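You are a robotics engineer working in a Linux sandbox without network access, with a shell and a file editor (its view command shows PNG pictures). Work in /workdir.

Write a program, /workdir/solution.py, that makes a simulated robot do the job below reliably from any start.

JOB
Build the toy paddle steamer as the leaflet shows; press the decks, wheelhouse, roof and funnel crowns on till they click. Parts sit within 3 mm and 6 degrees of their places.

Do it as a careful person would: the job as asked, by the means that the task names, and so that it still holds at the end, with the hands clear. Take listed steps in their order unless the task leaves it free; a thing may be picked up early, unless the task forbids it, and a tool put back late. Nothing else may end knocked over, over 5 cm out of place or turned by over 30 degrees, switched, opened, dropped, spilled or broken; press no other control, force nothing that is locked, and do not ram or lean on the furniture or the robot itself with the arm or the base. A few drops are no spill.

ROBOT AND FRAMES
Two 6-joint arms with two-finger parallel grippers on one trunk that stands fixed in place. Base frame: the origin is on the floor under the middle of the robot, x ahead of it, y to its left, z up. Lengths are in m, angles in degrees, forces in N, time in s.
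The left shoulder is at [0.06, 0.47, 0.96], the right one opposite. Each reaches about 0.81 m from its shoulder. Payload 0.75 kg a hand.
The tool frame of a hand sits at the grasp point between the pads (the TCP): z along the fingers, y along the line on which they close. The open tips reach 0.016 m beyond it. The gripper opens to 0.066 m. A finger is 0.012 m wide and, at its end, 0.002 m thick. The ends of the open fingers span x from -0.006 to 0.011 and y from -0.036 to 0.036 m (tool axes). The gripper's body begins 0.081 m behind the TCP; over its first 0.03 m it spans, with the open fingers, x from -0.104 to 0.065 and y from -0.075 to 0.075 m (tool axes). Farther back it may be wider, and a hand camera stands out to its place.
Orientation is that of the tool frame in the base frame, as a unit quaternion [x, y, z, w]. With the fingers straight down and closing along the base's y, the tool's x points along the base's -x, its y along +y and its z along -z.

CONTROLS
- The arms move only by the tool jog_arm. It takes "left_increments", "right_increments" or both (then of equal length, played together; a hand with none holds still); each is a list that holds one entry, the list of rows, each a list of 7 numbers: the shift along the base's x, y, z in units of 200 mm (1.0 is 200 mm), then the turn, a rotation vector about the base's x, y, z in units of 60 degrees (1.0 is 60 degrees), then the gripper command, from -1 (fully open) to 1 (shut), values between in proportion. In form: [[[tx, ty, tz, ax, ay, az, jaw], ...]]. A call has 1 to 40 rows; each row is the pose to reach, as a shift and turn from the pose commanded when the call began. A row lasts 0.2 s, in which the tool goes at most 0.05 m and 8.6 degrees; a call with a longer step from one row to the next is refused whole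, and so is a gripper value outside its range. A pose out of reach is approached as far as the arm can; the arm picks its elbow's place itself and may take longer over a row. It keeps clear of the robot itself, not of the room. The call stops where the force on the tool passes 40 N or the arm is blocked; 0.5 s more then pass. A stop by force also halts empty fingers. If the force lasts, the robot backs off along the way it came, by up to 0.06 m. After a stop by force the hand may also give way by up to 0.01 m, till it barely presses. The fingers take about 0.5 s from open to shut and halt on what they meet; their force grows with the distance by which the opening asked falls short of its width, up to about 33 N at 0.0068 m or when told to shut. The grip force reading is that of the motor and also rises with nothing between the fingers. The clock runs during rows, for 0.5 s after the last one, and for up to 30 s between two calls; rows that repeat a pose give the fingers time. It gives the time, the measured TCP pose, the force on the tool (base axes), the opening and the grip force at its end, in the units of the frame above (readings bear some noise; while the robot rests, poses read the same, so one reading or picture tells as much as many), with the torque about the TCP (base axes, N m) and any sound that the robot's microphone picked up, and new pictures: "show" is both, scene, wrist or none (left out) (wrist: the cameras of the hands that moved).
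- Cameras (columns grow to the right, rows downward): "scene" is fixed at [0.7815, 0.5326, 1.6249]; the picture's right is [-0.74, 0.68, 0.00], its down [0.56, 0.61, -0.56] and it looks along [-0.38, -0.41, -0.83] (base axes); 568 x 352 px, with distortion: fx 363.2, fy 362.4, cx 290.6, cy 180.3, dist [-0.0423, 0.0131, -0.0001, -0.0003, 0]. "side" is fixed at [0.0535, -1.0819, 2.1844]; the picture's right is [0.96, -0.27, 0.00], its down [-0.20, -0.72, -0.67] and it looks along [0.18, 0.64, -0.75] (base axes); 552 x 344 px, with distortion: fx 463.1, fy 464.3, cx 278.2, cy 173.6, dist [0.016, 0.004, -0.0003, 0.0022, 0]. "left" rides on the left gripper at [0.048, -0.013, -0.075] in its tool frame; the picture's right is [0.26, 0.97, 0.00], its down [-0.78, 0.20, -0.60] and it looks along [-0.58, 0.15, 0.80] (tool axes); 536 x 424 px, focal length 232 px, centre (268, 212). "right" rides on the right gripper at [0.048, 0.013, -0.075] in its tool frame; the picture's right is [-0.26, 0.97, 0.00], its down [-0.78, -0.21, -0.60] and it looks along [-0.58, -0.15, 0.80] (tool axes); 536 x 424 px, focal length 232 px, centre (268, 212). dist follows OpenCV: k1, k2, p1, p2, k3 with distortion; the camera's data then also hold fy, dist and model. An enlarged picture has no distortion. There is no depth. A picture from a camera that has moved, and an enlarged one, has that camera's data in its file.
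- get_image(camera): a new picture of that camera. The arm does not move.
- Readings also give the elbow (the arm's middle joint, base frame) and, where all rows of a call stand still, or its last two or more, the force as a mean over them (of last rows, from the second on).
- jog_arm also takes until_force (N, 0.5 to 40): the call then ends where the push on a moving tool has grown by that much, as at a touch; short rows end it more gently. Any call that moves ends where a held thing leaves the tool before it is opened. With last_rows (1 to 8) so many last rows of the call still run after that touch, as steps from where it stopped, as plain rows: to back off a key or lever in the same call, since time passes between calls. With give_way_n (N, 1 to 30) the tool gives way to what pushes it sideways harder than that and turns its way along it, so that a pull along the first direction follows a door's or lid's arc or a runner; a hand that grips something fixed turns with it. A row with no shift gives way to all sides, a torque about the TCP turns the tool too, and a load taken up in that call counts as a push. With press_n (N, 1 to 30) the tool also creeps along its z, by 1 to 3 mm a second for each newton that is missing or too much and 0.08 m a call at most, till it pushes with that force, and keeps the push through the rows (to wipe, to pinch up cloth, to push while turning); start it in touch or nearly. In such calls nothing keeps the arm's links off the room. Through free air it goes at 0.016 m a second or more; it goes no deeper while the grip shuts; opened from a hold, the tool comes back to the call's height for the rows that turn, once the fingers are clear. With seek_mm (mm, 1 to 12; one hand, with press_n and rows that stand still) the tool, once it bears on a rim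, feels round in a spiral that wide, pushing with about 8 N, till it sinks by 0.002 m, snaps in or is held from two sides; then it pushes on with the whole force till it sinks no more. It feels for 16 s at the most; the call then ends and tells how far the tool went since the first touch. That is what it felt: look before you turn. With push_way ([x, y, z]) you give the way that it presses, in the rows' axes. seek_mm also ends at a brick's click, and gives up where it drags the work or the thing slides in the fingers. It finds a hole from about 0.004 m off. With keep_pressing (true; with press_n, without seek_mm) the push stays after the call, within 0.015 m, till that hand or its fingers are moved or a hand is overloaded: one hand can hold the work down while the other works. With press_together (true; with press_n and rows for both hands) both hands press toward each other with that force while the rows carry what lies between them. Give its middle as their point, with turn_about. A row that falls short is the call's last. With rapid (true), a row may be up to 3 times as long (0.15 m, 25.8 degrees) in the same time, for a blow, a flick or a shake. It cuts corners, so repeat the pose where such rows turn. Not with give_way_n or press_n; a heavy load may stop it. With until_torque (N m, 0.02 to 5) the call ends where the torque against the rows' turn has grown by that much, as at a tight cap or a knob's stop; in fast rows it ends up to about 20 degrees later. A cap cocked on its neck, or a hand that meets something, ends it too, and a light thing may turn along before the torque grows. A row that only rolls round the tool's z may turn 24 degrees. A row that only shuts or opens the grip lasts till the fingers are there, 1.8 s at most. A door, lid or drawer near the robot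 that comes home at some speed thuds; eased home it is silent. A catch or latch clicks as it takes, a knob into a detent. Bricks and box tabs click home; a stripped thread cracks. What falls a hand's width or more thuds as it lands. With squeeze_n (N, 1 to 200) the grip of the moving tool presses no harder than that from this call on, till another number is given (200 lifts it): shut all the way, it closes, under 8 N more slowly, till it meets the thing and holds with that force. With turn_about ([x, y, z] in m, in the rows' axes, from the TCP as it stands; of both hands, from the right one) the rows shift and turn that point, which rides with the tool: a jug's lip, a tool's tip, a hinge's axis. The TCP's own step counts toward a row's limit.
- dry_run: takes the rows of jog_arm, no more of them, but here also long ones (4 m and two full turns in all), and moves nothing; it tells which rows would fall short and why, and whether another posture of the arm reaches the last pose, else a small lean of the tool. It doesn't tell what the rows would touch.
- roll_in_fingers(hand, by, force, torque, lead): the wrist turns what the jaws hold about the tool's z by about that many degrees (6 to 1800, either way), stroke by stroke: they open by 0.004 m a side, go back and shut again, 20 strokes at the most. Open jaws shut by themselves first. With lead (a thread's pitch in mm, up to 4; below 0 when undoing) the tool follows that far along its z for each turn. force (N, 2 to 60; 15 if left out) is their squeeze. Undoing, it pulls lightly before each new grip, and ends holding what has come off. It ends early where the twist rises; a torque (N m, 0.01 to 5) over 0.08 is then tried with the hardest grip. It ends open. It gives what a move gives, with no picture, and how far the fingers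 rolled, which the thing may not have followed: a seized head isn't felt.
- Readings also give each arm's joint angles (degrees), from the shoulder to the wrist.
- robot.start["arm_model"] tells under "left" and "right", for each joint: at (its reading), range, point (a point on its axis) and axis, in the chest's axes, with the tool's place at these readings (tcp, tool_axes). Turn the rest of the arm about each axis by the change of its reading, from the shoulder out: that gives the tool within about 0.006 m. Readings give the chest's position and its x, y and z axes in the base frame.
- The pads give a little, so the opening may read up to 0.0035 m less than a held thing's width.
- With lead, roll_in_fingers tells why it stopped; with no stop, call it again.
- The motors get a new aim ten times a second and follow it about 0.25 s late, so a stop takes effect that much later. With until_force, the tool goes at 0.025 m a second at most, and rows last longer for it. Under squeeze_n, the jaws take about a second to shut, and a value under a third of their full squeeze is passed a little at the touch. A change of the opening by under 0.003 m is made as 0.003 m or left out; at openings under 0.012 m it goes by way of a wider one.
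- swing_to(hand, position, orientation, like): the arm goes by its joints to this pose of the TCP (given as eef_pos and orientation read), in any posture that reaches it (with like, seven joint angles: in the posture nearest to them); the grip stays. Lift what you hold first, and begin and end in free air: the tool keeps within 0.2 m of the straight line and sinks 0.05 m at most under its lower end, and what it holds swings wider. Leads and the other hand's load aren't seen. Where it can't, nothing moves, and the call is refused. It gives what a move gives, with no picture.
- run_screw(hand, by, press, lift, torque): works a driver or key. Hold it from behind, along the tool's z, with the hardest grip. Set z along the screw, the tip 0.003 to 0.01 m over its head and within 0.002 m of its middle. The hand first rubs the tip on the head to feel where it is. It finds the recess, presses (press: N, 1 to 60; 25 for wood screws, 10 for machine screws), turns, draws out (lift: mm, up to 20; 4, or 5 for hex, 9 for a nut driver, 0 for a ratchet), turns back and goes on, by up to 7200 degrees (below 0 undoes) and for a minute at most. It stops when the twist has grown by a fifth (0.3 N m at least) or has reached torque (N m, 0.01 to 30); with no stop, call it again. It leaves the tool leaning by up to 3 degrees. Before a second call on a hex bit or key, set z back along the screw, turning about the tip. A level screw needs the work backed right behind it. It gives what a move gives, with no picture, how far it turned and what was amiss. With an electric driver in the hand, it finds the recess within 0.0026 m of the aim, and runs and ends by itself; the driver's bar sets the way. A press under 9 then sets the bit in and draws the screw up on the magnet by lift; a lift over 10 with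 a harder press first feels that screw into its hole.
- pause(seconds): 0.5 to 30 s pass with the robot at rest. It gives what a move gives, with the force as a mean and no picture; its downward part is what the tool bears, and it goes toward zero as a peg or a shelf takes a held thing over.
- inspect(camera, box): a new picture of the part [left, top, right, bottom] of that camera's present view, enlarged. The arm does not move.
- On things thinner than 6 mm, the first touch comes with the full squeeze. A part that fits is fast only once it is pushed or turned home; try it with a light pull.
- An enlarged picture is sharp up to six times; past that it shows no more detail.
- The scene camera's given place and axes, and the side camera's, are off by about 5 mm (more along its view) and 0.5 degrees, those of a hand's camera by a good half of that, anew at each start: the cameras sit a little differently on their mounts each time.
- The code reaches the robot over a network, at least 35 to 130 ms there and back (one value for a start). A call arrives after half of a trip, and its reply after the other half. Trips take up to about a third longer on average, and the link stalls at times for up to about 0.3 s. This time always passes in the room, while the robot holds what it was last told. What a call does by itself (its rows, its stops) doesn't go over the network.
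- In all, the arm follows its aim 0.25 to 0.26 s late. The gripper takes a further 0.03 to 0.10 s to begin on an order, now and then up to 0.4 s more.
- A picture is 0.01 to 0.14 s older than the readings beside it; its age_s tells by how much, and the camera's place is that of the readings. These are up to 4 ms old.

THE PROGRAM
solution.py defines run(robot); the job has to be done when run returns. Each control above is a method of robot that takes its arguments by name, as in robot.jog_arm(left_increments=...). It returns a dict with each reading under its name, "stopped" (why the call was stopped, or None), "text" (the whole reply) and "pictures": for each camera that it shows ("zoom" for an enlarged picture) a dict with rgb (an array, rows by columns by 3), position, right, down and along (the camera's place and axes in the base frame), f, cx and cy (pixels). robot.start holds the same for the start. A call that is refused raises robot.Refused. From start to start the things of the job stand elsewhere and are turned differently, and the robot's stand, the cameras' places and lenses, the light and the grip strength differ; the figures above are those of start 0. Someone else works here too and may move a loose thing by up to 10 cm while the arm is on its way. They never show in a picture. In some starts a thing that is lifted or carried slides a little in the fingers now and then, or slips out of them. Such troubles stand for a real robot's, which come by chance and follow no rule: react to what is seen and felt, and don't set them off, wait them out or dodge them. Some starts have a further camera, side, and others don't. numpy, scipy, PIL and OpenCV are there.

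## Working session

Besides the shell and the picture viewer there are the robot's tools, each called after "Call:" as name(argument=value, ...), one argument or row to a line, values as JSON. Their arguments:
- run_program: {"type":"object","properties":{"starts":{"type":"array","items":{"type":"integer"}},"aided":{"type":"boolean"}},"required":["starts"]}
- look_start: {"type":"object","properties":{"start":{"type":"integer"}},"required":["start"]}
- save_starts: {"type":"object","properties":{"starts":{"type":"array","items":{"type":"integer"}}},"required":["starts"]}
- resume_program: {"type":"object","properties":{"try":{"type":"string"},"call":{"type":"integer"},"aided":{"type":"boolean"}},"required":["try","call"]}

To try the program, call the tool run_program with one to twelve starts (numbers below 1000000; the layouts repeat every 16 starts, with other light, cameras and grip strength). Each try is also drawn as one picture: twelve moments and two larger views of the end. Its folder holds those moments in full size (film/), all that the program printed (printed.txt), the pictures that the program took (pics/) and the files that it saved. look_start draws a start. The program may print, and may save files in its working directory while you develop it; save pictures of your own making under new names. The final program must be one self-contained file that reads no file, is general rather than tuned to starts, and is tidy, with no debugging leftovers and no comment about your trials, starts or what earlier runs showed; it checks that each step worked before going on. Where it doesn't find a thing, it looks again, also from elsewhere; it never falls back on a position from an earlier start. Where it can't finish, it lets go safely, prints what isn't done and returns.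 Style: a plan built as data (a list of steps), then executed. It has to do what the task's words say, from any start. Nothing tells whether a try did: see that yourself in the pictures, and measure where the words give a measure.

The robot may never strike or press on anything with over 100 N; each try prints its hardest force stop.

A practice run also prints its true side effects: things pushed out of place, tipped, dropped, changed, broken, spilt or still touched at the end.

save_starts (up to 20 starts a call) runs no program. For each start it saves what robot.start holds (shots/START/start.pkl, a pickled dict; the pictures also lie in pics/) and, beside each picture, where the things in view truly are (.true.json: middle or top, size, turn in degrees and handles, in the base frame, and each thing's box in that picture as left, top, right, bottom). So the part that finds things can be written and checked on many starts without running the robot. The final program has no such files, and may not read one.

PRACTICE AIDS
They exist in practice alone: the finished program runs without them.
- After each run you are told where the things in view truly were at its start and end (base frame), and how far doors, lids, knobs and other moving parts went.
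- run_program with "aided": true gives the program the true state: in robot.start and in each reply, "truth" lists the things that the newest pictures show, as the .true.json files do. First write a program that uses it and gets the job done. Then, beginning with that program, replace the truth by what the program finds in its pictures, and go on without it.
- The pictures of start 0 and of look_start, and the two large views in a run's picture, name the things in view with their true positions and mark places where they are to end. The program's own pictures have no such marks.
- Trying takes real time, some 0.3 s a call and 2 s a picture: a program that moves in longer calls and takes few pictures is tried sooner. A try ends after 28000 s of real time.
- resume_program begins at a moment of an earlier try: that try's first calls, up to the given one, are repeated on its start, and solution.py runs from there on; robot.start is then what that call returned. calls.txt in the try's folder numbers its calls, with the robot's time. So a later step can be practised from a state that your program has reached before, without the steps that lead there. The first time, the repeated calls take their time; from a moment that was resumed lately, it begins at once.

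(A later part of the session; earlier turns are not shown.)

```bash
cd /workdir && cat src/h_plan.py
```

```text
from g2_search import *


# ---------------------------------------------------------------- keeping clear of things

CLEARANCES = np.array([0, 1, 2, 3, 5, 8]) * MM
CROWDING = np.array([np.inf, 12, 5, 2.5, 1, 0.4, 0])    # the cost of keeping none, one, ... of them


class Relief:
    """The height of the table and some things on a grid of millimetres, and the leaflet stands behind."""

    def __init__(self, placed, ground, floor):
        self.ground, self.floor, self.corner = ground, floor, ground.GRID[0, 0, :2]
        heights = np.full(np.multiply(ground.depth.shape, round(ground.CELL / MM)), floor, np.float32)
        self.layers = [heights]
        for shape, pose in placed:
            cells = self.cells(carry(pose, shape.corners))
            (x0, y0), (x1, y1) = np.min(cells, 1), np.max(cells, 1) + 1
            beneath = np.mgrid[x0:x1, y0:y1].reshape(2, -1).T * MM + self.corner
            eye = carry(pose, shape.middle) + 100 * Z
            rays = unit(np.insert(beneath, 2, floor, 1) - eye)
            top = eye[2] + cast([(shape, shifted(pose, -eye))], rays)[0] * rays[:, 2]
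            heights[x0:x1, y0:y1] = np.maximum(heights[x0:x1, y0:y1], top.reshape(x1 - x0, y1 - y0))
        for step in np.diff(CLEARANCES):
            disc = cv2.getStructuringElement(cv2.MORPH_ELLIPSE, (2 * round(step / MM) + 1,) * 2)
            self.layers.append(cv2.dilate(self.layers[-1], disc) + np.float32(step / 2))

    def cells(self, points):
        return tuple(np.clip((points[..., axis] - self.corner[axis]) / MM + 0.5, 0, size - 1).astype(int)
                     for axis, size in enumerate(self.layers[0].shape))

    def headroom(self, points, layer=-1):
        """How far each set of points could sink before it touches a layer."""
        return (points[..., 2] - self.layers[layer][self.cells(points)]).min(-1)

    def bumps(self, shape, poses):
        """Whether a shape that slid to each of these poses would have run into anything."""
        points = carry_all(poses, skin_points(shape)[::3])
        return (self.headroom(points, 0) < -3 * MM) | (self.ground.stand_gap(points, self.floor).min(-1) < 0)

    def crowding(self, poses, gap):
        """The cost of the clearance that the hand keeps at each of these poses."""
        fingers, body = carry_all(poses, finger_points(round(gap / MM))), carry_all(poses, HAND_BODY)
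        cells = np.ravel_multi_index(self.cells(fingers), self.layers[0].shape)
        kept = sum((fingers[..., 2] > layer.take(cells)).all(-1) for layer in self.layers)
        near, far = (self.ground.stand_gap(points, self.floor).min(-1) for points in (fingers[..., ::2, :], body[..., HAND_CORNERS, :]))
        cost = CROWDING[np.minimum(kept, np.searchsorted(CLEARANCES, near / 2))] + 15 * np.exp(-abs(far) / (10 * MM))
        return np.where((self.headroom(body) > 0) & (far > 6 * MM), cost, np.inf)


@functools.cache
def finger_points(gap):
    """Points on the fingers, in the tool's frame, when they are this many millimetres apart."""
    points = []
    for solid in finger_pair(gap).solids:
        first, last = solid.body.outlines[[0, -1]]
        for share in (0, 0.05, 0.12, 0.2, 0.3, 0.42, 0.56, 0.7, 0.85) if solid.exact else (0, 0.3, 0.6):
            outline = (first + share * (last - first)) * (1 if solid.exact else (1.3, 1, 1))
            count = 2 if solid.exact and share < 0.25 else 4
            points += [outline + k / count * (np.roll(outline, 1, 0) - outline) for k in range(count)]
    return np.concatenate(points)


def box_points(x0, x1, half_y, z0, z1):
    """Points on the sides and the front of a box in the tool's frame (mm)."""
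    grid = np.mgrid[x0:x1:1j * ((x1 - x0) // 18 + 2), -half_y:half_y:1j * (half_y // 9 + 2), z0:z1:1j * ((z0 - z1) // 22 + 2)]
    shell = np.ones(grid.shape[1:], bool)
    shell[1:-1, 1:-1, 1:] = False
    return grid[:, shell].T * MM


HAND_BODY = np.concatenate([box_points(-28, 28, 77, -79, -112), box_points(36, 70, 34, -64, -112),
                            box_points(-106, -36, 32, -84, -140), box_points(-40, 45, 40, -125, -215)])
HAND_CORNERS = ConvexHull(HAND_BODY).vertices


@functools.cache
def skin_points(shape):
    """Points all over the convex skin of a shape."""
    hull = ConvexHull(shape.corners)
    shares = np.random.default_rng(0).dirichlet([0.6] * 3, 300)
    points = np.r_[shape.corners, (shares @ hull.points[hull.simplices]).reshape(-1, 3)]
    return points[np.unique(points // (7 * MM), axis=0, return_index=True)[1]]


# ---------------------------------------------------------------- choosing grasps

LOWEST = np.array([-120, -70, -55, -165, 19, -165]) * DEG
HIGHEST = np.array([120, 66, 80, 165, 118, 165]) * DEG
TRUNK_ROOM = 0.195                                          # how far ahead of the shoulders a hand clears the trunk
SKEWS = (0, 5, -5, 10, -10, 16, -16, 22, -22)               # how far the closing fingers can turn a lying part
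OPENINGS = ((16 * MM, 0), (10 * MM, 0.4), (6 * MM, 2))      # how much wider than a part to open, and the cost


@dataclass
class Grasps:
    poses: np.ndarray       # of the tool in the part's frame, by grasp and by look-alike turn of the part
    widths: np.ndarray
    costs: np.ndarray       # by grasp and by opening


@functools.cache
def grasps_of(kind):
    """All the ways in which the hand can hold a part without touching the rest of it."""
    def grazes(pose, gap, shifts):
        return any(kind.shape.contains(carry(pose, finger_points(round(gap)) + shift * MM)) for shift in shifts)

    poses, widths, costs = [], [], []
    pitches = Rotation.from_rotvec(np.outer(np.arange(0, 360, 5), Y * DEG)).as_matrix()
    for point, heading, width, cost in kind.pinches:
        if heading == 'up':
            bases = [turn(X * 90 * DEG), turn(-X * 90 * DEG)]
        else:
            headings = np.arange(0, 360, 15) if heading is None else np.array([heading, heading + 180])
            bases = [turn(Z * (angle - 90) * DEG) for angle in headings[:max(1, len(headings) // kind.symmetry)]]
        rotations = (np.array(bases)[:, None] @ pitches).reshape(-1, 3, 3)
        for pose in frame(np.array(point) * MM - rotations @ PINCH, rotations):
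            row = []
            for spare, extra in OPENINGS[::-1]:
                if grazes(pose, min(width + spare / MM, WIDEST / MM), (Z / 2, 2 * X, -2 * X, 2 * Y, -2 * Y)):
                    break
                row.insert(0, cost + extra)
            if row and not grazes(pose, width + 1.5, (X, -X)) and not kind.shape.contains(carry(pose, HAND_BODY)):
                poses.append(kind.turns @ pose)
                widths.append(width * MM)
                costs.append([np.inf] * (len(OPENINGS) - len(row)) + row)
    return Grasps(np.array(poses), np.array(widths), np.array(costs))


def strain(arm, poses):
    """How awkward these tool poses, and those a little above them, are for the arm; inf if out of reach."""
    result, downward = np.full(poses.shape[:-2], np.inf), poses[..., 2, 2] < -0.5
    poses = poses[downward]
    sight = unit(poses[:, :3, :3] @ (PINCH - arm.camera.base[:3, 3]))
    total = (np.arccos(np.minimum(-poses[:, 2, 2], 1)) / (22 * DEG)) ** 2 + 5 * np.maximum(-sight[:, 2] - 0.85, 0)
    ahead = (poses[:, :3, 3] - 0.085 * poses[:, :3, 2] - arm.shoulder.pose[:3, 3])[:, 0]
    total += np.exp(np.minimum((TRUNK_ROOM - ahead) / (6 * MM), 9))
    for lift in (0, 50):
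        angles = arm.angles_for(at(z=lift) @ poses)
        spare = np.minimum(angles - LOWEST, HIGHEST - angles).min(-1)
        total += np.where(spare > 0, np.exp(-abs(spare) / (8 * DEG)), np.inf)
    result[downward] = total
    return result


@dataclass
class Holds:
    """For each grasp of a part at one pose: its cost, its best look-alike, the tool's pose and the gap."""
    costs: np.ndarray
    twins: np.ndarray
    tools: np.ndarray
    gaps: np.ndarray


def holds(arm, relief, kind, pose, skews=(0,)):
    """Rate the grasps of a part at a pose; the closing fingers may have to turn it by one of `skews`."""
    grasps = grasps_of(kind)
    count, square = len(grasps.poses), pose @ grasps.poses @ frame(PINCH)
    best = Holds(np.full(count, np.inf), np.zeros(count, int), np.zeros((count, 4, 4)), np.zeros(count))
    for skew in np.multiply(skews, DEG):
        tools = frame(square[..., :3, 3], turn(Z * skew) @ square[..., :3, :3]) @ frame(-PINCH)
        strains = strain(arm, tools) + abs(skew) / (2 * DEG)
        if skew:
            rows = np.flatnonzero(strains.min(1) < best.costs)
            strains[rows] += 10 * relief.bumps(kind.shape, tools[rows, :1] @ np.linalg.inv(grasps.poses[rows, :1]))
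        for width, (opening, (spare, _)) in itertools.product(set(grasps.widths), enumerate(OPENINGS)):
            gap = min((width + 12 * MM * math.sin(abs(skew))) / math.cos(skew) + spare, WIDEST)
            least = strains + np.where(grasps.widths == width, grasps.costs[:, opening], np.inf)[:, None]
            for twins in np.argsort(least, 1).T:
                rows = np.flatnonzero(least[np.arange(count), twins] + 0.2 < best.costs)
                if not len(rows):
                    break
                costs = least[rows, twins[rows]] + relief.crowding(tools[rows, twins[rows]], gap)
                rows, costs = rows[costs < best.costs[rows]], costs[costs < best.costs[rows]]
                best.costs[rows], best.gaps[rows] = costs, gap
                best.twins[rows], best.tools[rows] = twins[rows], tools[rows, twins[rows]]
    return best


# ---------------------------------------------------------------- choosing places and routes

HANDLING = 5    # the cost of one more pick and place


def stretch(arm, points, axes=None):
    """A quick guess at the strain of working at these points, the hand leaning only along `axes` if given."""
    offset = (points - SHOULDERS[arm.side])[..., :2]
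    way, least = unit(offset) if axes is None else axes[..., :2], np.inf
    for tilt in range(-50, 51, 10):
        wrist = length(offset - 0.215 * math.sin(tilt * DEG) * way)
        least = np.minimum(least, (tilt / 22) ** 2 + np.exp(np.maximum(wrist - 0.565, 0.25 - wrist) / 0.015))
    return least


def places(kind, ups, ground, floor, taken):
    """Poses at which a part could rest on the table, by attitude and spot, and the room around each."""
    rotations = attitudes(kind, ups)
    spots = ground.GRID[::4, ::4][ground.depth[::4, ::4] > 30 * MM]
    heights = floor - (kind.shape.corners @ rotations[:, 2].T).min(0)
    poses = frame(spots + heights[:, None, None] * Z, rotations[:, None])
    room = np.min([ndimage.distance_transform_edt(~ground.under(taken)) * ground.CELL, ground.depth,
                   ground.stand_gap(ground.GRID, 0) - 10 * MM], 0)
    outline = skin_points(kind.shape)
    outline = outline[::1 + len(outline) // 150]
    return poses, np.array([room[ground.cells(carry_all(row, outline))].min(-1) for row in poses])


def resting_places(bench, thing, ups, taken):
    """A choice of free places on the table that suit either arm or both, and what each costs."""
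    poses, room = places(thing.kind, ups, bench.ground, bench.floor, taken)
    costs = np.where(room > 8 * MM, 8 * np.exp(-room.clip(0) / 0.022), np.inf)
    costs += 3 * length(poses[..., :3, 3] - thing.pose[:3, 3]) + 5 * np.exp(-bench.ground.inland(poses[..., 3]) / 0.03)
    costs += np.where(abs(poses[..., 2, 2]) > 0.9, {MAST: np.inf, PILLAR: 2 * HANDLING}.get(thing.kind, 0), 0)
    left, right = (stretch(arm, poses[0, :, :3, 3]) for arm in bench.arms)
    chosen = {pair for guess in (2 * left, left + right, (left + right) / 3, 2 * right)
              for pair in enumerate((costs + guess).argmin(1))}
    return {Step('table', thing.kind, 'table', inverse(bench.table.pose) @ poses[pair], 0): costs[pair]
            for pair in sorted(chosen) if costs[pair] < np.inf}


def hindrance(corners, thing):
    """How steeply something with these corners rises beside a part."""
    return np.max((corners[:, 2] - thing.middle[2]) / (length((corners - thing.middle)[:, :2]) + 10 * MM)).clip(0)


def berth_gap(sites, thing):
    """How much room, beyond what the hand needs, a loose part has beside a hull at each of these sites."""
    outline = thing.corners[ConvexHull(thing.corners[:, :2]).vertices]
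    local = (np.r_[outline, (outline + np.roll(outline, 1, 0)) / 2] - sites[..., None, :3, 3]) @ sites[..., :3, :3]
    gap = length(np.stack([local[..., 0] - local[..., 0].clip(-125 * MM, 102 * MM), local[..., 1]], -1)).min(-1) - 36 * MM
    built = itertools.takewhile(lambda step: step.kind is not thing.kind, PLAN)
    return gap - 14 * MM - 0.25 * max((BERTHS[step.name][2, 3] for step in built), default=0)


def building_site(bench, hull):
    """Where the hull should stand for the arms to reach all seats with the least handling."""
    loose = [thing for thing in bench.things if thing.kind not in (HULL, RACK)]
    sites, room = places(HULL, (HULL.up,), bench.ground, bench.floor,
                         [thing.corners for thing in bench.things if thing.kind is RACK])
    costs = np.r_[0, HANDLING + 8 * np.exp(-room[room > 15 * MM] / 0.022)]
    sites = np.r_[[hull.pose], sites[room > 15 * MM]]
    costs += (np.arccos(np.clip(sites[:, :3, 0] @ hull.pose[:3, 0], -1, 1)) / (70 * DEG)) ** 2
    for kind in {step.kind for step in PLAN}:
        for thing, step in zip((thing for thing in loose if thing.kind is kind), (step for step in PLAN if step.kind is kind)):
            berths, square = sites @ BERTHS[step.name], kind in (MOTOR, BALLAST, MAIN_DECK, WHEEL, SALOON)
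            fetch = np.array([[stretch(arm, thing.middle)] for arm in bench.arms])
            bring = np.array([stretch(arm, berths[:, :3, 3], sites[:, :3, 0] if square else None) for arm in bench.arms])
            passed = 2 * (fetch.min() + bring.min(0)) + HANDLING * {MAST: 20, PILLAR: 4, MAIN_DECK: 6}.get(kind, 2)
            gap = berth_gap(sites, thing)
            direct = 2 * np.maximum(fetch, bring).min(0) + HANDLING * 2 * np.exp(-gap.clip(0) / 0.012)
            costs += np.where(gap > 0, np.minimum(direct, passed), passed)
    bench.site_costs = costs  # DEV
    return sites[costs.argmin()]


@dataclass
class Errand:
    """Something that an arm is to do with a part."""
    arm: Arm
    thing: Thing
    cost: float             # of the part's whole way
    reach: np.ndarray       # the tool's pose in the part's frame when it gets there
    gaps: tuple             # how wide to open when coming and when leaving

    def source(self, height):
        """The tool's pose this far (mm) above where it meets the part."""
        return at(z=height) @ self.thing.pose @ self.reach


@dataclass
class Tow(Errand):
    """Pulling a part over the table with the shut fingers behind it."""
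    pull: np.ndarray        # the tool's shift
    result: np.ndarray      # where the part should end


@dataclass
class Leg(Errand):
    """One pick and place."""
    step: Step              # where it leads
    carrier: Node           # what is to bear the part there
    width: float
    grasp: np.ndarray       # the tool's pose in the part's frame once the fingers are closed
    twin: np.ndarray        # the look-alike turn of the part that is to match the seat
    offset: np.ndarray = field(default_factory=at)      # how to aim off the seat, in the carrier's frame

    def target(self, height):
        """The tool's pose that has the held part this far (mm) above its seat."""
        return self.carrier.pose @ at(z=height) @ self.offset @ self.step.seat @ inverse(self.thing.local @ self.twin)

    @property
    def miss(self):
        """How far the part is from its seat (mm)."""
        middle = self.thing.shape.middle
        return (carry(inverse(self.carrier.pose) @ self.thing.pose @ self.twin, middle) - carry(self.step.seat, middle)) / MM

    @property
    def engaged(self):
        return length(self.miss[:2]) < 3 and abs(self.miss[2]) < self.step.depth - 2.2


def first_leg(bench, relief, thing, stops):
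    """The start of the cheapest way to bring a part to a final stop, or None.

    A stop is (its step, its pose, its cost, whether it is final).
    """
    steps, poses, extras, finals = zip((None, thing.pose, 0, False), *stops)
    grasps = grasps_of(thing.kind)
    skews = (0,) if thing.kind.symmetry == ROUND and thing.upright else SKEWS
    rated = [[holds(arm, relief, thing.kind, pose, (0,) if index else skews) for index, pose in enumerate(poses)]
             for arm in bench.arms]
    costs = np.array([[hold.costs for hold in row] for row in rated]) * (1 + np.c_[[final and step.depth > 0 for step, final in zip(steps, finals)]])
    costs += bench.whim * bench.random.exponential(size=(2, 1, costs.shape[2]))
    legs = np.array([(costs[:, [start]] + costs).min((0, 2)) for start in range(len(poses))]) + HANDLING + extras
    totals, following, _ = csgraph.dijkstra(legs.T, indices=np.flatnonzero(finals), min_only=True, return_predecessors=True)
    if totals[0] == np.inf:
        return None
    stop = following[0]
    side, row = np.unravel_index((costs[:, 0] + costs[:, stop]).argmin(), costs[:, 0].shape)
    start, end = rated[side][0], rated[side][stop]
    grasp, last = (grasps.poses[row, hold.twins[row]] for hold in (start, end))
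    return Leg(bench.arms[side], thing, totals[0], inverse(thing.pose) @ start.tools[row], (start.gaps[row], end.gaps[row]),
               steps[stop], bench.fitted[steps[stop].onto], grasps.widths[row], grasp, grasp @ inverse(last))


def tows(bench, thing):
    """The ways to pull a part that cannot be grasped to where it can."""
    whole, around = bench.relief(), bench.relief(thing)
    level = np.r_[thing.middle[:2], thing.corners[:, 2].min() + 3 * MM]
    hooks = np.array([at(x=behind) @ frame(rotation=turn(Y * (180 - lean) * DEG)) @ frame(-FINGERTIP)
                      for behind in range(8, 30, 3) for lean in range(0, 51, 5)])
    for arm, bearing, share in itertools.product(bench.arms, range(-60, 61, 15), (0.15, 0.3, 0.5, 0.7, 0.85)):
        x, y, _ = level - SHOULDERS[arm.side]
        heading = turn(Z * (math.atan2(y, x) + bearing * DEG))
        away, across = heading[:, 0], (thing.corners - level) @ heading[:, 1]
        eye = level + heading @ (0.3, across.min() + share * np.ptp(across), 0)
        (depth,), _, _, (normal,) = cast([(thing.shape, shifted(thing.pose, -eye))], -away[None])
        for distance in np.array([15, 30, 45]) * MM if normal @ away > 0.85 else ():
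            touch, pull = eye - depth * away, -(distance + 5 * MM) * away
            swing = np.cross(touch - level, -distance * away) / (length(touch - level) ** 2 + 0.6 * thing.shape.radius ** 2)
            tools, result = frame(touch, heading) @ hooks, frame(touch - distance * away, turn(swing)) @ shifted(thing.pose, -touch)
            costs = strain(arm, tools) + whole.crowding(tools, 0)
            costs += strain(arm, shifted(tools, pull)) + around.crowding(shifted(tools, pull), 0)
            if costs.min() < np.inf and not around.bumps(thing.shape, result) and bench.ground.inland(level + pull) > 20 * MM:
                after = min(holds(other, around, thing.kind, result, SKEWS).costs.min() for other in bench.arms)
                if after < np.inf:
                    yield Tow(arm, thing, costs.min() + 2 * after, inverse(thing.pose) @ tools[costs.argmin()], (0, 0), pull, result)
```

```bash
cd /workdir && cat src/j_work.py
```

```text
from i_look import *


# ---------------------------------------------------------------- picking and placing

SHOVE = spread(5, 5, 0, 0, 0, 4)                    # how a thing may have been pushed on the table
SEATED = spread(0.2, 0.2, 0.2, 0.2, 0.2, 0.3)       # how a fitted part may sit in its seat
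PRESSES = (8, 15, 22, 28, 33, 38)                   # the forces that are tried in turn (N)
NUDGES = ((0, 0), (0, 0), (1, 0), (-1, 0), (0, 1), (0, -1))     # where to aim in turn if a part jams (mm)
# How far past the walls the leading corner aims (mm) and how the part is pitched and rolled (degrees), by stage.
TUCKING = ((-3, -3, 6, 7), (3, 3, 6, 7), (3, 3, 6, 0), (2, 0, 0, 0), (0, 0, 0, 0))
RACK_SEATS = [Step('rack', MAST, 'rack', at(z=4), 14)] + [
    Step('rack', kind, 'rack', at(45 * k, -44.2, 10.7), 7.3) for kind in (PILLAR, MAST) for k in range(4)]


def slip(thing, arm, along, pitch):
    """The covariance of a held part's sliding down (mm) and turning (degrees) between the pads."""
    down = np.r_[arm.tool.pose[2, :3] * along * MM, 0, 0, 0]
    about = lever(thing.local[:3, 3] - PINCH)
    return about @ (spread(along / 3, along / 8, along / 3, pitch / 3, pitch, pitch / 3) + np.outer(down, down)) @ about.T


@dataclass
class Sight:
    view: View
    shows_part: bool        # where it was thought to be
    allows_base: bool       # false if the view shows that its carrier is gone


class Handler(Lookout):
    """A bench whose arms take parts and set them down."""

    def base_of(self, carrier):
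        """The thing on the table that a carrier is or belongs to; None for the table."""
        return None if carrier is self.table else carrier if carrier.parent is self.table else self.fitted['hull']

    def look(self, arm, thing, carrier, points):
        """Measure a part and what bears it or is to bear it, in a view of these points (None: the whole view)."""
        view, base = self.photograph(arm, points), self.base_of(carrier)
        base_quality = self.measure(view, base, SHOVE) if base else None
        if base and carrier is not base:
            self.measure(view, carrier)
        slack = slip(thing, arm, 4, 8) if thing is arm.load else spread(4, 4, 4, 8, 8, 8) if base else SHOVE
        quality = self.measure(view, thing, slack) or 0
        self.looked(view)  # DEV
        return Sight(view, quality > GOOD_FIT, base_quality is None or base_quality > GOOD_FIT)

    def look_at(self, arm, thing):
        return self.look(arm, thing, thing.parent, thing.corners)

    def approach(self, arm, aim, height, tolerance):
        """Lower the tool to `aim(height)`, correcting its sideways miss on the last bit of the way (mm)."""
        for extra in (2, 0.7, 0, 0, 0):
            arm.slide(aim(height + extra))
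            miss = (carry(arm.tool.pose, PINCH) - carry(aim(height), PINCH)) / MM
            self.note('  approach', round(height), extra, miss.round(1), 'TOUCH' * arm.touching)  # DEV
            if arm.touching or length(miss[:2]) < tolerance and abs(miss[2]) < 2 * tolerance:
                break
        if length(miss) > 4.5:
            raise Mishap('the hand cannot get to its place')

    def reach_for(self, errand):
        """Bring the fingers down to a part, watching it on the way."""
        arm, thing = errand.arm, errand.thing
        top = max(thing.corners[:, 2].max() - carry(errand.source(0), PINCH)[2], 0) / MM
        arm.gap = max(errand.gaps[0], 20 * MM)
        self.travel(arm, errand.source(top + 30))
        arm.gap = errand.gaps[0]
        for heights in ((), (top + 7,), (top + 1, 0)):
            for height in heights:
                self.approach(arm, errand.source, height, 1.5 if height else 0.8)
            sight = self.look_at(arm, thing)
            if not heights and mistaken(self, sight.view, thing):
                raise Mishap(f'the {thing.kind.name} lies another way round')
            if not sight.shows_part:
                raise Mishap(f'the {thing.kind.name} is not where it was', thing)

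    def tow(self, tow):
        arm, thing = tow.arm, tow.thing
        self.reach_for(tow)
        thing.put(self.table, inverse(self.table.pose) @ tow.result, spread(6, 6, 0.1, 0.05, 0.05, 6))
        arm.slide(shifted(arm.tool.pose, tow.pull), 0.03)
        arm.slide(at(z=30) @ shifted(arm.tool.pose, -5 * MM * unit(tow.pull)))
        if not self.look_at(arm, thing).shows_part:
            raise Mishap(f'the {thing.kind.name} did not follow the fingers', thing)

    def pick(self, leg):
        arm, thing = leg.arm, leg.thing
        self.reach_for(leg)
        arm.grip(0)
        self.note('grip', arm.opening / MM, leg.width / MM)  # DEV
        if abs(arm.opening - leg.width + MM) > 2.8 * MM:
            arm.grip(min(max(leg.gaps[0], arm.opening + 6 * MM), WIDEST))
            raise Mishap(f'the fingers did not close on the {thing.kind.name}', thing)
        thing.attach(arm.tool)
        squaring = twist_between(at(), frame(-PINCH) @ inverse(leg.grasp) @ inverse(thing.base) @ frame(PINCH))
        thing.base = nudged(frame(PINCH), squaring * (0, 1, 0, 1, 0, 1)) @ frame(-PINCH) @ thing.base
        thing.loosen(slip(thing, arm, 0.7, 2) + spread(0.6, 0.6, 0.3, 1, 0, 1))
        arm.load = thing

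    def check_load(self, arm, carrier, points=()):
        """Measure the held part, in a view that takes in these points too (None: the whole view)."""
        thing = arm.load
        thing.loosen(slip(thing, arm, 0.3, 0.5))
        sight = self.look(arm, thing, carrier, None if points is None else np.vstack([thing.corners, *points]))
        if not sight.shows_part and not self.look(arm, thing, carrier, thing.corners).shows_part:
            raise Mishap(f'the {thing.kind.name} has shifted in the fingers')
        return sight

    def bring(self, leg):
        """Lift the held part and take it to above its seat; where it hides that, look from beside it first."""
        def sighted(aside):
            self.travel(arm, shifted(leg.target(leg.step.depth + 25), aside * MM * abeam))
            return not base or self.check_load(arm, leg.carrier, None).allows_base

        arm, base = leg.arm, self.base_of(leg.carrier)
        abeam = leg.carrier.pose[:3, 1] * np.sign(carry(inverse(leg.carrier.pose), SHOULDERS[arm.side])[1])
        arm.slide(at(z=25) @ arm.tool.pose, 0.06)
        self.check_load(arm, self.table)
        self.note('inhand', (twist_between(leg.grasp, inverse(leg.thing.local)) / np.repeat([MM, DEG], 3)).round(1))  # DEV
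        if base and leg.thing.kind in (MAIN_DECK, UPPER_DECK) or not sighted(0):
            if not sighted(65):
                raise Mishap(f'the {base.kind.name} is not where it was', base)
            sighted(0)

    def align(self, leg):
        """Lower the held part to just above the mouth of its seat, watching both."""
        for height, tolerance in ((11, 2), (5, 1.2)):
            self.approach(leg.arm, leg.target, leg.step.depth + height, tolerance)
            self.check_load(leg.arm, leg.carrier, carry(leg.carrier.pose @ leg.step.seat, leg.thing.shape.corners))
        self.approach(leg.arm, leg.target, leg.step.depth + 1.5, 0.6 if leg.step.depth else 2)
        self.note('mouth', leg.miss.round(1))  # DEV

    def tuck(self, leg):
        """Dip one corner of the held part into its seat, draw it up against the walls and level the part."""
        def offsets(corner):
            x, y, _ = np.sign(corner)
            return [at(x * ahead, y * aside) @ frame(corner, turn(Y * x * pitch * DEG) @ turn(-X * y * roll * DEG)) @ frame(-corner)
                    for ahead, aside, pitch, roll in TUCKING]

        corners = carry(leg.step.seat, leg.thing.shape.solids[0].body.outlines[0])
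        choice = np.array([offsets(corner) for corner in corners if abs(corner[1]) > corners[:, 1].max() - MM])
        tools = replace(leg, offset=choice).target(leg.step.depth)
        costs = strain(leg.arm, tools) + self.relief(leg.thing).crowding(tools, leg.width)
        stages = leg.offset @ choice[costs.sum(1).argmin()]
        self.note('tuck', costs.sum(1).round(1))  # DEV
        self.align(replace(leg, offset=stages[0]))
        for leg.offset in stages:
            leg.arm.slide(leg.target(leg.step.depth / 2), 0.04, free=False)
            self.state(leg.arm, 'tucked', twist_between(leg.target(leg.step.depth / 2), leg.arm.tool.pose) / np.repeat([MM, DEG], 3))  # DEV

    def insert(self, leg):
        """Lower the held part into its seat and press on it; tells whether it went in."""
        def press(force):
            arm.press(force)
            self.state(arm, 'push %d' % force, leg.miss)  # DEV

        arm, step, start = leg.arm, leg.step, max(leg.miss[2], leg.step.drop)
        arm.clicked = False
        for height in np.linspace(start, step.drop, 2 + int((start - step.drop) / 4.6))[1:]:
            arm.slide(leg.target(height), 0.03, free=False)
            if step.drop and step.depth:
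                self.check_load(arm, leg.carrier)
            self.state(arm, 'down %.1f' % height, leg.miss)  # DEV
            for force in (8, 13) if step.depth else ():
                if leg.miss[2] > height + 2.5 and force < step.force:
                    press(force)
            if step.depth and leg.miss[2] > max(height + 2.5, step.depth - 2.2):
                return False
        if step.drop or not step.depth:
            return True
        for force in (force for force in PRESSES if force < step.force):
            press(force)
            if arm.clicked or force > 8 and (leg.miss[2] > 3.3 if step.click else leg.miss[2] < force / 12):
                break
        press(3)
        return arm.clicked or leg.miss[2] < 2.6 and not (step.click and force == PRESSES[-1])

    def tamp(self, leg):
        """Press a part till it clicks, with the fingertips on its rim."""
        def aim(height):
            return at(z=top + height) @ thing.pose @ leg.grasp

        arm, thing = leg.arm, leg.thing
        top = (thing.corners[:, 2].max() - carry(thing.pose @ leg.grasp, finger_points(0))[:, 2].min()) / MM
        arm.grip(leg.width - 5.2 * MM)
        for _ in range(3):
            self.approach(arm, aim, 8, 1.5)
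            self.look_at(arm, thing)
            self.approach(arm, aim, 1.5, 0.6)
            arm.slide(aim(-1), free=False)
            for force in (*PRESSES, 3):
                if force == 3 or not arm.clicked and arm.tool.pose[2, 3] > aim(-3)[2, 3]:
                    arm.press(force)
                    self.state(arm, 'tamp %d' % force, (arm.tool.pose - aim(0))[:3, 3] / MM)  # DEV
            arm.slide(aim(16), 0.06)
            if arm.clicked:
                return
        raise Mishap(f'the {thing.kind.name} does not click')

    def place(self, leg):
        arm, thing, step, carrier = leg.arm, leg.thing, leg.step, leg.carrier
        for attempt, nudge in enumerate(NUDGES):
            leg.offset = at(*nudge)
            if attempt or not leg.engaged:
                self.bring(leg)
                (self.tuck if step.tucked else self.align)(leg)
            if self.insert(leg):
                break
        else:
            raise Mishap(f'the {thing.kind.name} does not go in', self.base_of(carrier))
        if step.depth:
            self.base_of(carrier).loosen(SHOVE / 9)
            self.belief.absorb(carrier, thing, step.seat @ inverse(leg.twin), np.diag([1, 1, 0, 0, 0, 0]) / (0.7 * MM) ** 2)
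        thing.put(carrier, step.seat @ inverse(leg.twin), spread(0.7, 0.7, 1.5, 1.5, 1.5, 3) if step.depth else spread(2, 2, 0.1, 0.05, 0.05, 3))
        arm.load = None
        arm.grip(leg.gaps[1])
        arm.slide(at(z=25) @ arm.tool.pose, 0.06)
        if step.click and not arm.clicked:
            self.tamp(leg)
        self.check_seat(leg)

    def check_seat(self, leg):
        """Make sure by sight that a part sits where it was to go."""
        thing, step = leg.thing, leg.step
        sight = self.look_at(leg.arm, thing)
        turned = turn_vector((inverse(step.seat) @ thing.local @ leg.twin)[:3, :3]) / DEG
        self.note('PLACED', step.name, thing.kind.name, leg.miss.round(1), turned.round(1))  # DEV
        if not sight.shows_part and not step.click:
            raise Mishap(f'the {thing.kind.name} is not where it was put', thing)
        if step.depth:
            askew = length(turned[:2]) > 5 or thing.kind.symmetry == 1 and abs(turned[2]) > 3.5
            if (length(leg.miss) > 2.5 or askew) and not step.click:
                raise Mishap(f'the {thing.kind.name} is not in its seat')
            thing.put(leg.carrier, step.seat, SEATED)


# ---------------------------------------------------------------- building

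class Defeat(Exception):
    """The job cannot be finished."""


class Builder(Handler):
    def __init__(self, robot):
        super().__init__(robot)
        self.site = None
        self.way_back = None
        self.whim = 0

    def stops(self, choice, final):
        return [(step, self.fitted[step.onto].pose @ step.seat, cost, final) for step, cost in choice.items()]

    def layovers(self, thing, ups):
        """Where a part could be put for a while, and what each place costs."""
        others = [other for other in self.things if other is not thing]
        berth = carry(self.site, HULL.shape.corners * (1.15, 1.5, 1))
        choice = resting_places(self, thing, ups, [other.corners for other in others] + [berth] * (thing.kind is not HULL))
        for step in RACK_SEATS if 'rack' in self.fitted else ():
            place = (self.fitted['rack'].pose @ step.seat)[:2, 3]
            if step.kind is thing.kind and all(length(other.corners[:, :2] - place).min() > 15 * MM for other in self.loose):
                choice[step] = 2
        return choice

    def next_leg(self, thing, step):
        """The next pick and place on a part's way to its seat, if there is one."""
        relief, goal = self.relief(thing), self.stops({step: 0}, True)
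        leg = first_leg(self, relief, thing, goal)
        for ups, dearest in (((thing.kind.up,), 4 * HANDLING), (thing.kind.rests, np.inf)):
            if not leg or leg.cost > dearest:
                leg = first_leg(self, relief, thing, goal + self.stops(self.layovers(thing, ups), False))
        return leg

    def leg_aside(self, thing, other):
        """A pick and place that takes a part out of another's way, if there is one."""
        berth = (self.site @ BERTHS[next(step.name for step in PLAN if step.kind is thing.kind)])[:3, 3]
        for ups in ((thing.kind.up,), thing.kind.rests):
            choice = self.layovers(thing, ups)
            for step, pose, _, _ in self.stops(choice, True):
                choice[step] += min(4 * HANDLING, *(stretch(arm, berth) + stretch(arm, pose[:3, 3]) for arm in self.arms))
                choice[step] += 20 * hindrance(carry(pose, thing.shape.corners), other) * (other.kind is not HULL)
            if choice and (leg := first_leg(self, self.relief(thing), thing, self.stops(choice, True))):
                return leg
        return None

    def in_the_way(self, thing):
        """A loose part that lies on this one or where the boat is built."""
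        for other in self.loose:
            covering = other.kind is FLAG and other.middle[2] > self.floor + 7.5 * MM
            covering = covering and (self.ground.under([other.corners]) & self.ground.under([thing.corners])).any()
            if other is not thing and (covering or berth_gap(self.site, other) < (0 if thing.kind is HULL else -10 * MM)):
                yield other

    def reversal(self, leg):
        """The leg that puts a part back where it is now."""
        thing, rack = leg.thing, self.fitted.get('rack')
        racked = rack and thing.kind is not HULL and self.ground.under([rack.corners])[self.ground.cells(thing.middle)]
        onto, depth = ('rack', 14) if racked else ('table', 0)
        step = Step(onto, thing.kind, onto, inverse(self.fitted[onto].pose) @ thing.pose, depth, drop=1)
        return replace(leg, step=step, carrier=self.fitted[onto], twin=at(), gaps=leg.gaps[::-1])

    def next_errand(self, step):
        """What to do next toward a step: clear the way, carry the part, pull it within reach or make room for that."""
        parts = [thing for thing in self.of_kind(step.kind) if thing not in self.fitted.values()]
        if not parts or HULL in self.missing:
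            raise Mishap(f'no {(HULL if parts else step.kind).name} is to be seen')
        part = parts[0]
        neighbours = sorted(set(self.loose) - {part}, key=lambda other: -hindrance(other.corners, part))
        for errands in ((self.leg_aside(other, part) for other in self.in_the_way(part)),
                        (self.next_leg(thing, step) for thing in parts),
                        tows(self, part),
                        (self.leg_aside(other, part) for other in neighbours[:1] if hindrance(other.corners, part) > 0.2)):
            if errand := min(filter(None, errands), key=lambda errand: errand.cost, default=None):
                return errand
        raise Mishap(f'the {step.kind.name} cannot be reached', part)

    def advance(self, step):
        """Run one errand toward a step; tells whether that completed it."""
        if 'hull' in self.fitted:
            self.site = self.fitted['hull'].pose
        leg = self.next_errand(step)
        self.noted_leg(leg)  # DEV
        if isinstance(leg, Tow):
            self.tow(leg)
            return False
        self.way_back = self.reversal(leg)
        self.pick(leg)
        self.place(leg)
        if leg.step is step:
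            self.fitted[step.name] = leg.thing
            if step.kind is not HULL:
                self.fitted['hull'].take_aboard(leg.thing)
        return leg.step is step

    def perform(self, step):
        """Work at a step until it is done, choosing grasps the more freely the more went wrong."""
        self.whim, trouble = 0, f'the {step.name} could not be brought to its seat'
        for _ in range(16):
            try:
                if self.advance(step):
                    return
            except Mishap as mishap:
                self.note('MISHAP', mishap.args[0])  # DEV
                self.whim, trouble = self.whim + 0.5, mishap.args[0]
                self.recover(*mishap.args[1:])
        raise Defeat(trouble)

    def recover(self, lost=None):
        """After a mishap, put down what is held and find again what went astray."""
        self.astray = [lost] if lost else []
        for arm in self.arms:
            if arm.load and arm.opening > self.way_back.width / 2:
                with contextlib.suppress(Mishap):
                    self.place(self.way_back)
            if arm.load:
                self.astray.append(arm.load)
                self.let_go(arm)
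        near = self.astray[0].middle if self.astray else self.site[:3, 3]
        self.astray += [rider for thing in self.astray for rider in thing.riders]
        self.things = [thing for thing in self.things if thing not in self.astray]
        with contextlib.suppress(Mishap):
            self.hunt(near)
        self.astray = []

    def let_go(self, arm):
        """Lower whatever is still in the fingers to where it came from, and open them."""
        leg = self.way_back
        with contextlib.suppress(Mishap):
            if arm.opening > MM:
                origin = at(z=3) @ self.fitted[leg.step.onto].pose @ leg.step.seat @ leg.reach
                self.travel(arm, origin)
                arm.slide(origin, 0.03, free=False)
        arm.load.attach(self.table)
        arm.load = None
        arm.grip(leg.gaps[1])

    def site_hull(self):
        if HULL in self.missing:
            raise Defeat('no hull is to be seen')
        hull = self.of_kind(HULL)[0]
        self.site = building_site(self, hull)
        if np.allclose(self.site, hull.pose):
            self.fitted['hull'] = hull
        else:
            self.perform(Step('hull', HULL, 'table', inverse(self.table.pose) @ self.site, 0))


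def run(robot, Builder=Builder):
    builder = Builder(robot)
    try:
        builder.take_stock()
        builder.site_hull()
        for step in PLAN:
            if step.name in builder.fitted: continue  # DEV
            builder.perform(step)
    except (Defeat, Mishap) as reason:
        print(f'Stopped: {reason.args[0]}. Not done:', ', '.join(step.name for step in PLAN if step.name not in builder.fitted))
    for arm in builder.arms:
        with contextlib.suppress(Mishap):
            builder.park(arm)
```

```bash
cd /workdir && cat x2.py sol.sh sm.sh lg.sh ims.py hunts.py ed.py build.py
```

```text
"""Logging harness round the real program."""
import os; os.environ['OPENBLAS_NUM_THREADS']='1'
import sys,time,pickle,resource; sys.path[:0]=['/workdir','/workdir/src']
from j_work import *
import j_work,pshapes
from rec import Rec,records
cv2.setNumThreads(1)
np.set_printoptions(suppress=True,linewidth=200,precision=3)
U=np.repeat([MM,DEG],3)
def tilt(T): return angle_between(T[:3,2],-Z)/DEG
class Logged(Builder):
    def __init__(s,robot):
        s.fits=[]; s.words=[]; s.t0=time.time(); super().__init__(robot)
    def note(s,*a): print(f'[{s.robot.n} {s.robot.t:.0f}s]',*a,file=open('log.txt','a'))
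    def noted_fit(s,view,t,fit):
        if fit:
            d=twist_between(t.seen_from(view.arm.camera)[0],fit.pose)/U
            s.fits.append((fit.outline,fit.pose)); s.words.append(f'{t.kind.name} {fit.quality:.2f} d{length(d[:3]):.1f}/{length(d[3:]):.1f}')
    def photograph(s,*a): s.fits=[]; s.words=[]; dump(s,f's/{s.robot.n+1}.pkl'); return super().photograph(*a)
    def looked(s,view):
        os.makedirs('o',exist_ok=True); cv2.imwrite(f'o/{s.robot.n}.jpg',pshapes.draw(view,s.fits)); s.note('  look','; '.join(s.words))
    def state(s,arm,tag,miss):
        r=arm.reply; h=arm.side
        s.note('  '+tag,miss.round(1),'F',r[h+'_contact_force'],{k:v for k,v in r.items() if not k.startswith(('left_','right_','chest','left joints','right joints')) and k not in('t','text','pictures','truth') and v} or '')
    def noted_leg(s,l):
        if hasattr(s.robot,'n'): dump(s,f's/L{s.robot.n}.pkl')
        if isinstance(l,Tow): return s.note('LEG TOW',l.thing.kind.name,l.arm.side,'%.1f'%l.cost,l.pull.round(3),(carry(l.reach,FINGERTIP)/MM).round(),round(tilt(l.source(0))))
        T=l.thing.pose@l.reach; E=l.carrier.pose@l.step.seat@inverse(l.twin)@l.grasp
        s.note('LEG',l.thing.kind.name,'->',l.step.name,l.arm.side,'cost %.1f tilt %.0f/%.0f skew %.0f'%(l.cost,tilt(T),tilt(E),length(twist_between(l.reach,l.grasp)[3:])/DEG),'pinch',(carry(l.grasp,PINCH)/MM).round(0),'spare',((np.array(l.gaps)-l.width)/MM).round(),T[:2,3].round(2),E[:2,3].round(2),'real %.0f cpu %.0f rss %d'%(time.time()-s.t0,time.process_time(),resource.getrusage(0).ru_maxrss/1024))
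import c_parts
CONST=[k for k in vars(c_parts).values() if isinstance(k,Kind)]+PLAN+list(SHAPES.values())+RACK_SEATS
def dump(b,path):
    class P(pickle.Pickler):
        def persistent_id(s,o):
            if o is b.robot: return 'robot'
            if o is b.ground and o is not None: return 'ground'
            if o is b.fits: return 'list'
            if isinstance(o,(Kind,Step,Shape)): return next((i for i,c in enumerate(CONST) if c is o),None)
    d=os.path.dirname(path); os.makedirs(d,exist_ok=True)
    if getattr(dump,'g',0) is not b.ground: pickle.dump(b.ground,open(d+'/ground.pkl','wb')); dump.g=b.ground
    P(open(path,'wb')).dump(b)
def undump(path,robot):
    class Q(pickle.Unpickler):
        def persistent_load(s,i): return robot if i=='robot' else [] if i=='list' else pickle.load(open(os.path.dirname(path)+'/ground.pkl','rb')) if i=='ground' else CONST[i]
    return Q(open(path,'rb')).load()
def run(robot): j_work.run(Rec(robot),Logged)
def resume(robot,folder,n):
    r=Rec(robot); r.start=next(records(f'/workdir/runs/{folder}/rec.pkl'))[2]; r.n=n; b=undump(f'/workdir/runs/{folder}/s/L{n}.pkl',r)
    b.take_stock=lambda:None; b.t0=time.time()
    if 'hull' in b.fitted: b.site_hull=lambda:None
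    j_work.run(r,lambda r:b)
class Play:
    """Gives back recorded replies."""
    class End(Exception): pass
    def __init__(s,folder): s.it=records(f'/workdir/runs/{folder}/rec.pkl'); s.start=next(s.it)[2]; s.n=0; s.t=0
    def __getattr__(s,name):
        def call(**kw):
            r=next(s.it,None)
            if not r or r[0]!=name: raise Play.End(s.n)
            s.n+=1; s.t=r[2].get('t',s.t); return r[2]
        return call
#!/bin/bash
# sol.sh            -> whole run ; sol.sh FOLDER N -> resume from snapshot
if [ -z "$1" ]; then printf "import sys; sys.path.insert(0,'/workdir')\nfrom x2 import run\n" > /workdir/solution.py
else printf "import sys; sys.path.insert(0,'/workdir')\nimport x2\ndef run(robot): x2.resume(robot,'$1',$2)\n" > /workdir/solution.py; fi
#!/bin/bash
# sm.sh RUN : summary of a run's logs
for d in /workdir/runs/$1*; do echo "== $(basename $d) legs $(grep -c LEG $d/log.txt) mouths $(grep -c mouth $d/log.txt) snaps $(grep -c snap $d/log.txt) $(tail -1 $d/log.txt | cut -c1-90)"; grep -E "MISHAP|stock \['|hunt|GONE|CHECK" $d/log.txt | cut -c1-130 | head -${2:-12}; done
#!/bin/bash
# lg.sh RUN from to [grep -v pattern]
awk -v a=$2 -v b=$3 '{n=substr($1,2)+0; if(n>=a&&n<=b) print}' /workdir/runs/$1*/log.txt | grep -vE "${4:-^$}" | sed -E 's/^\[([0-9]+) [0-9]+s\]/\1/; s/ +/ /g' | cut -c1-150
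import sys,glob,cv2; from mont import mont
d=glob.glob(f'/workdir/runs/{sys.argv[1]}*')[-1] if sys.argv[1]!='rp' else '/workdir/rp'; N=sys.argv[2:]
mont([cv2.resize(cv2.imread(f'{d}/o/{n}.jpg'),(536,424),interpolation=cv2.INTER_AREA) for n in N],min(3,len(N)) if len(N)!=4 else 2,'/workdir/v/a.png',1,N)
"""Replay a recorded hunt: load(folder, n) -> builder (astray thing removed), views."""
from reg import *
from mont import mont
def load(folder,n):
    log=open(f'runs/{folder}/log.txt').read(); end=min(int(m[1]) for m in re.finditer(r'\[(\d+) \d+s\] hunt',log) if int(m[1])>n)
    kind=KIND[[m[2] for m in re.finditer(r'\[(\d+) \d+s\] LEG (?:TOW )?(.*?) (->|left|right)',log) if int(m[1])<n][-1]]
    k=max(int(f[:-4]) for f in os.listdir(f'runs/{folder}/s') if f[0].isdigit() and int(f[:-4])<=n); b=undump2(f'runs/{folder}/s/{k}.pkl'); b.astray=[]
    t=b.way_back.thing; near=t.middle; b.things.remove(t); views=[]; pend=[]
    for i,(name,kw,out) in enumerate(records(f'runs/{folder}/rec.pkl')):
        if i>end: break
        if i<k: continue
        if name=='jog_arm': b.arms['right_increments' in kw].read(out)
        elif i>n:
            pend=[out['pictures'][kw['camera']]] if name=='get_image' else pend+[(kw['box'],out['pictures']['zoom'])]
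            if len(pend)==3 and kw['box']==[248,0,516,212]:
                arm=b.arms[kw['camera']=='right']; views.append(View(sharpened(pend[0],pend[1:]),b.wood[arm],arm))
    for a in b.arms: a.load=None
    return b,views,kind
def crops(b,views,t,count=4,P=None):
    ims=[]; P=t.middle if P is None else P
    for v in sorted(views,key=lambda v:length(v.camera[:3,3]-P)):
        c=v.project(carry(inverse(v.camera),P))
        if not v.shows(c): continue
        r=int(max(2.2*t.shape.radius,.03)*v.focal/length(v.camera[:3,3]-P)); z=100/r
        im=cv2.resize(cv2.getRectSubPix((v.rgb[...,::-1].clip(0,1)*255).astype(np.uint8),(2*r,2*r),tuple(c)),(200,200))
        o=Outline(v,t.shape,inverse(v.camera)@t.pose,v.scene(o for o in b.things if o is not t))
        for p in (o.pixels-c+r)*z: cv2.circle(im,tuple(p.astype(int).tolist()),1,(255,0,255),-1)
        ims.append(im)
    return (ims+[np.zeros((200,200,3),np.uint8)]*count)[:count]
def one(a):
    f,n=a.split(':'); f=os.path.basename(glob.glob(f'runs/{f}')[0]); b,views,kind=load(f,int(n)); N=[]; b.note=lambda *a:N.append(a); t0=time.time()
    b.review(views); t=b.things[-1]
    print(a,kind.name,len(views),'views %.0fs'%(time.time()-t0),'missing' if b.missing else (t.middle.round(3),t.pose[2,:3].round(2)),[(x[3][6:],x[4][:3]) for x in N if x[0]=='adopt' and len(x[4]) and np.mean(x[4][:3])>.55][-3:],[x[1] for x in N if x[0]=='GONE'],flush=True)
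    return crops(b,views,t)
if __name__=='__main__':
    import multiprocessing as mp
    mont(sum(mp.Pool(2).map(one,sys.argv[1:]),[]),8,'v/a.png')
def sub(f,a,b):
    f='/workdir/src/'+f if '/' not in f else f
    s=open(f).read(); assert s.count(a)==1,(f,s.count(a),a); open(f,'w').write(s.replace(a,b,1))
def between(f,a,z,b):
    f='/workdir/src/'+f if '/' not in f else f
    s=open(f).read(); i=s.index(a); j=s.index(z,i+1) if z else len(s); open(f,'w').write(s[:i]+b+s[j:])
"""Concatenate src into a self-contained file."""
import re,sys
ORDER='a_geom b_solids c_parts d_sight e_belief f_arm g_bench g2_search h_plan i_look j_work'.split()
out=[open('/workdir/src/header.txt').read()]
for f in ORDER:
    L=[l for l in open(f'/workdir/src/{f}.py').read().split('\n') if not re.match(r'from \w+ import \*',l) and '# DEV' not in l]
    out.append('\n'.join(L).strip('\n')+'\n\n\n')
s=''.join(out).rstrip('\n')+'\n'
s=s.replace('def run(robot, Builder=Builder)','def run(robot)')
assert 'note' not in s.replace('denote','') and 'DEV' not in s
open(sys.argv[1] if len(sys.argv)>1 else '/workdir/solution.py','w').write(s)
compile(s,'s','exec'); print(s.count('\n'),'lines; long:',sum(len(l)>120 for l in s.split('\n')))
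```

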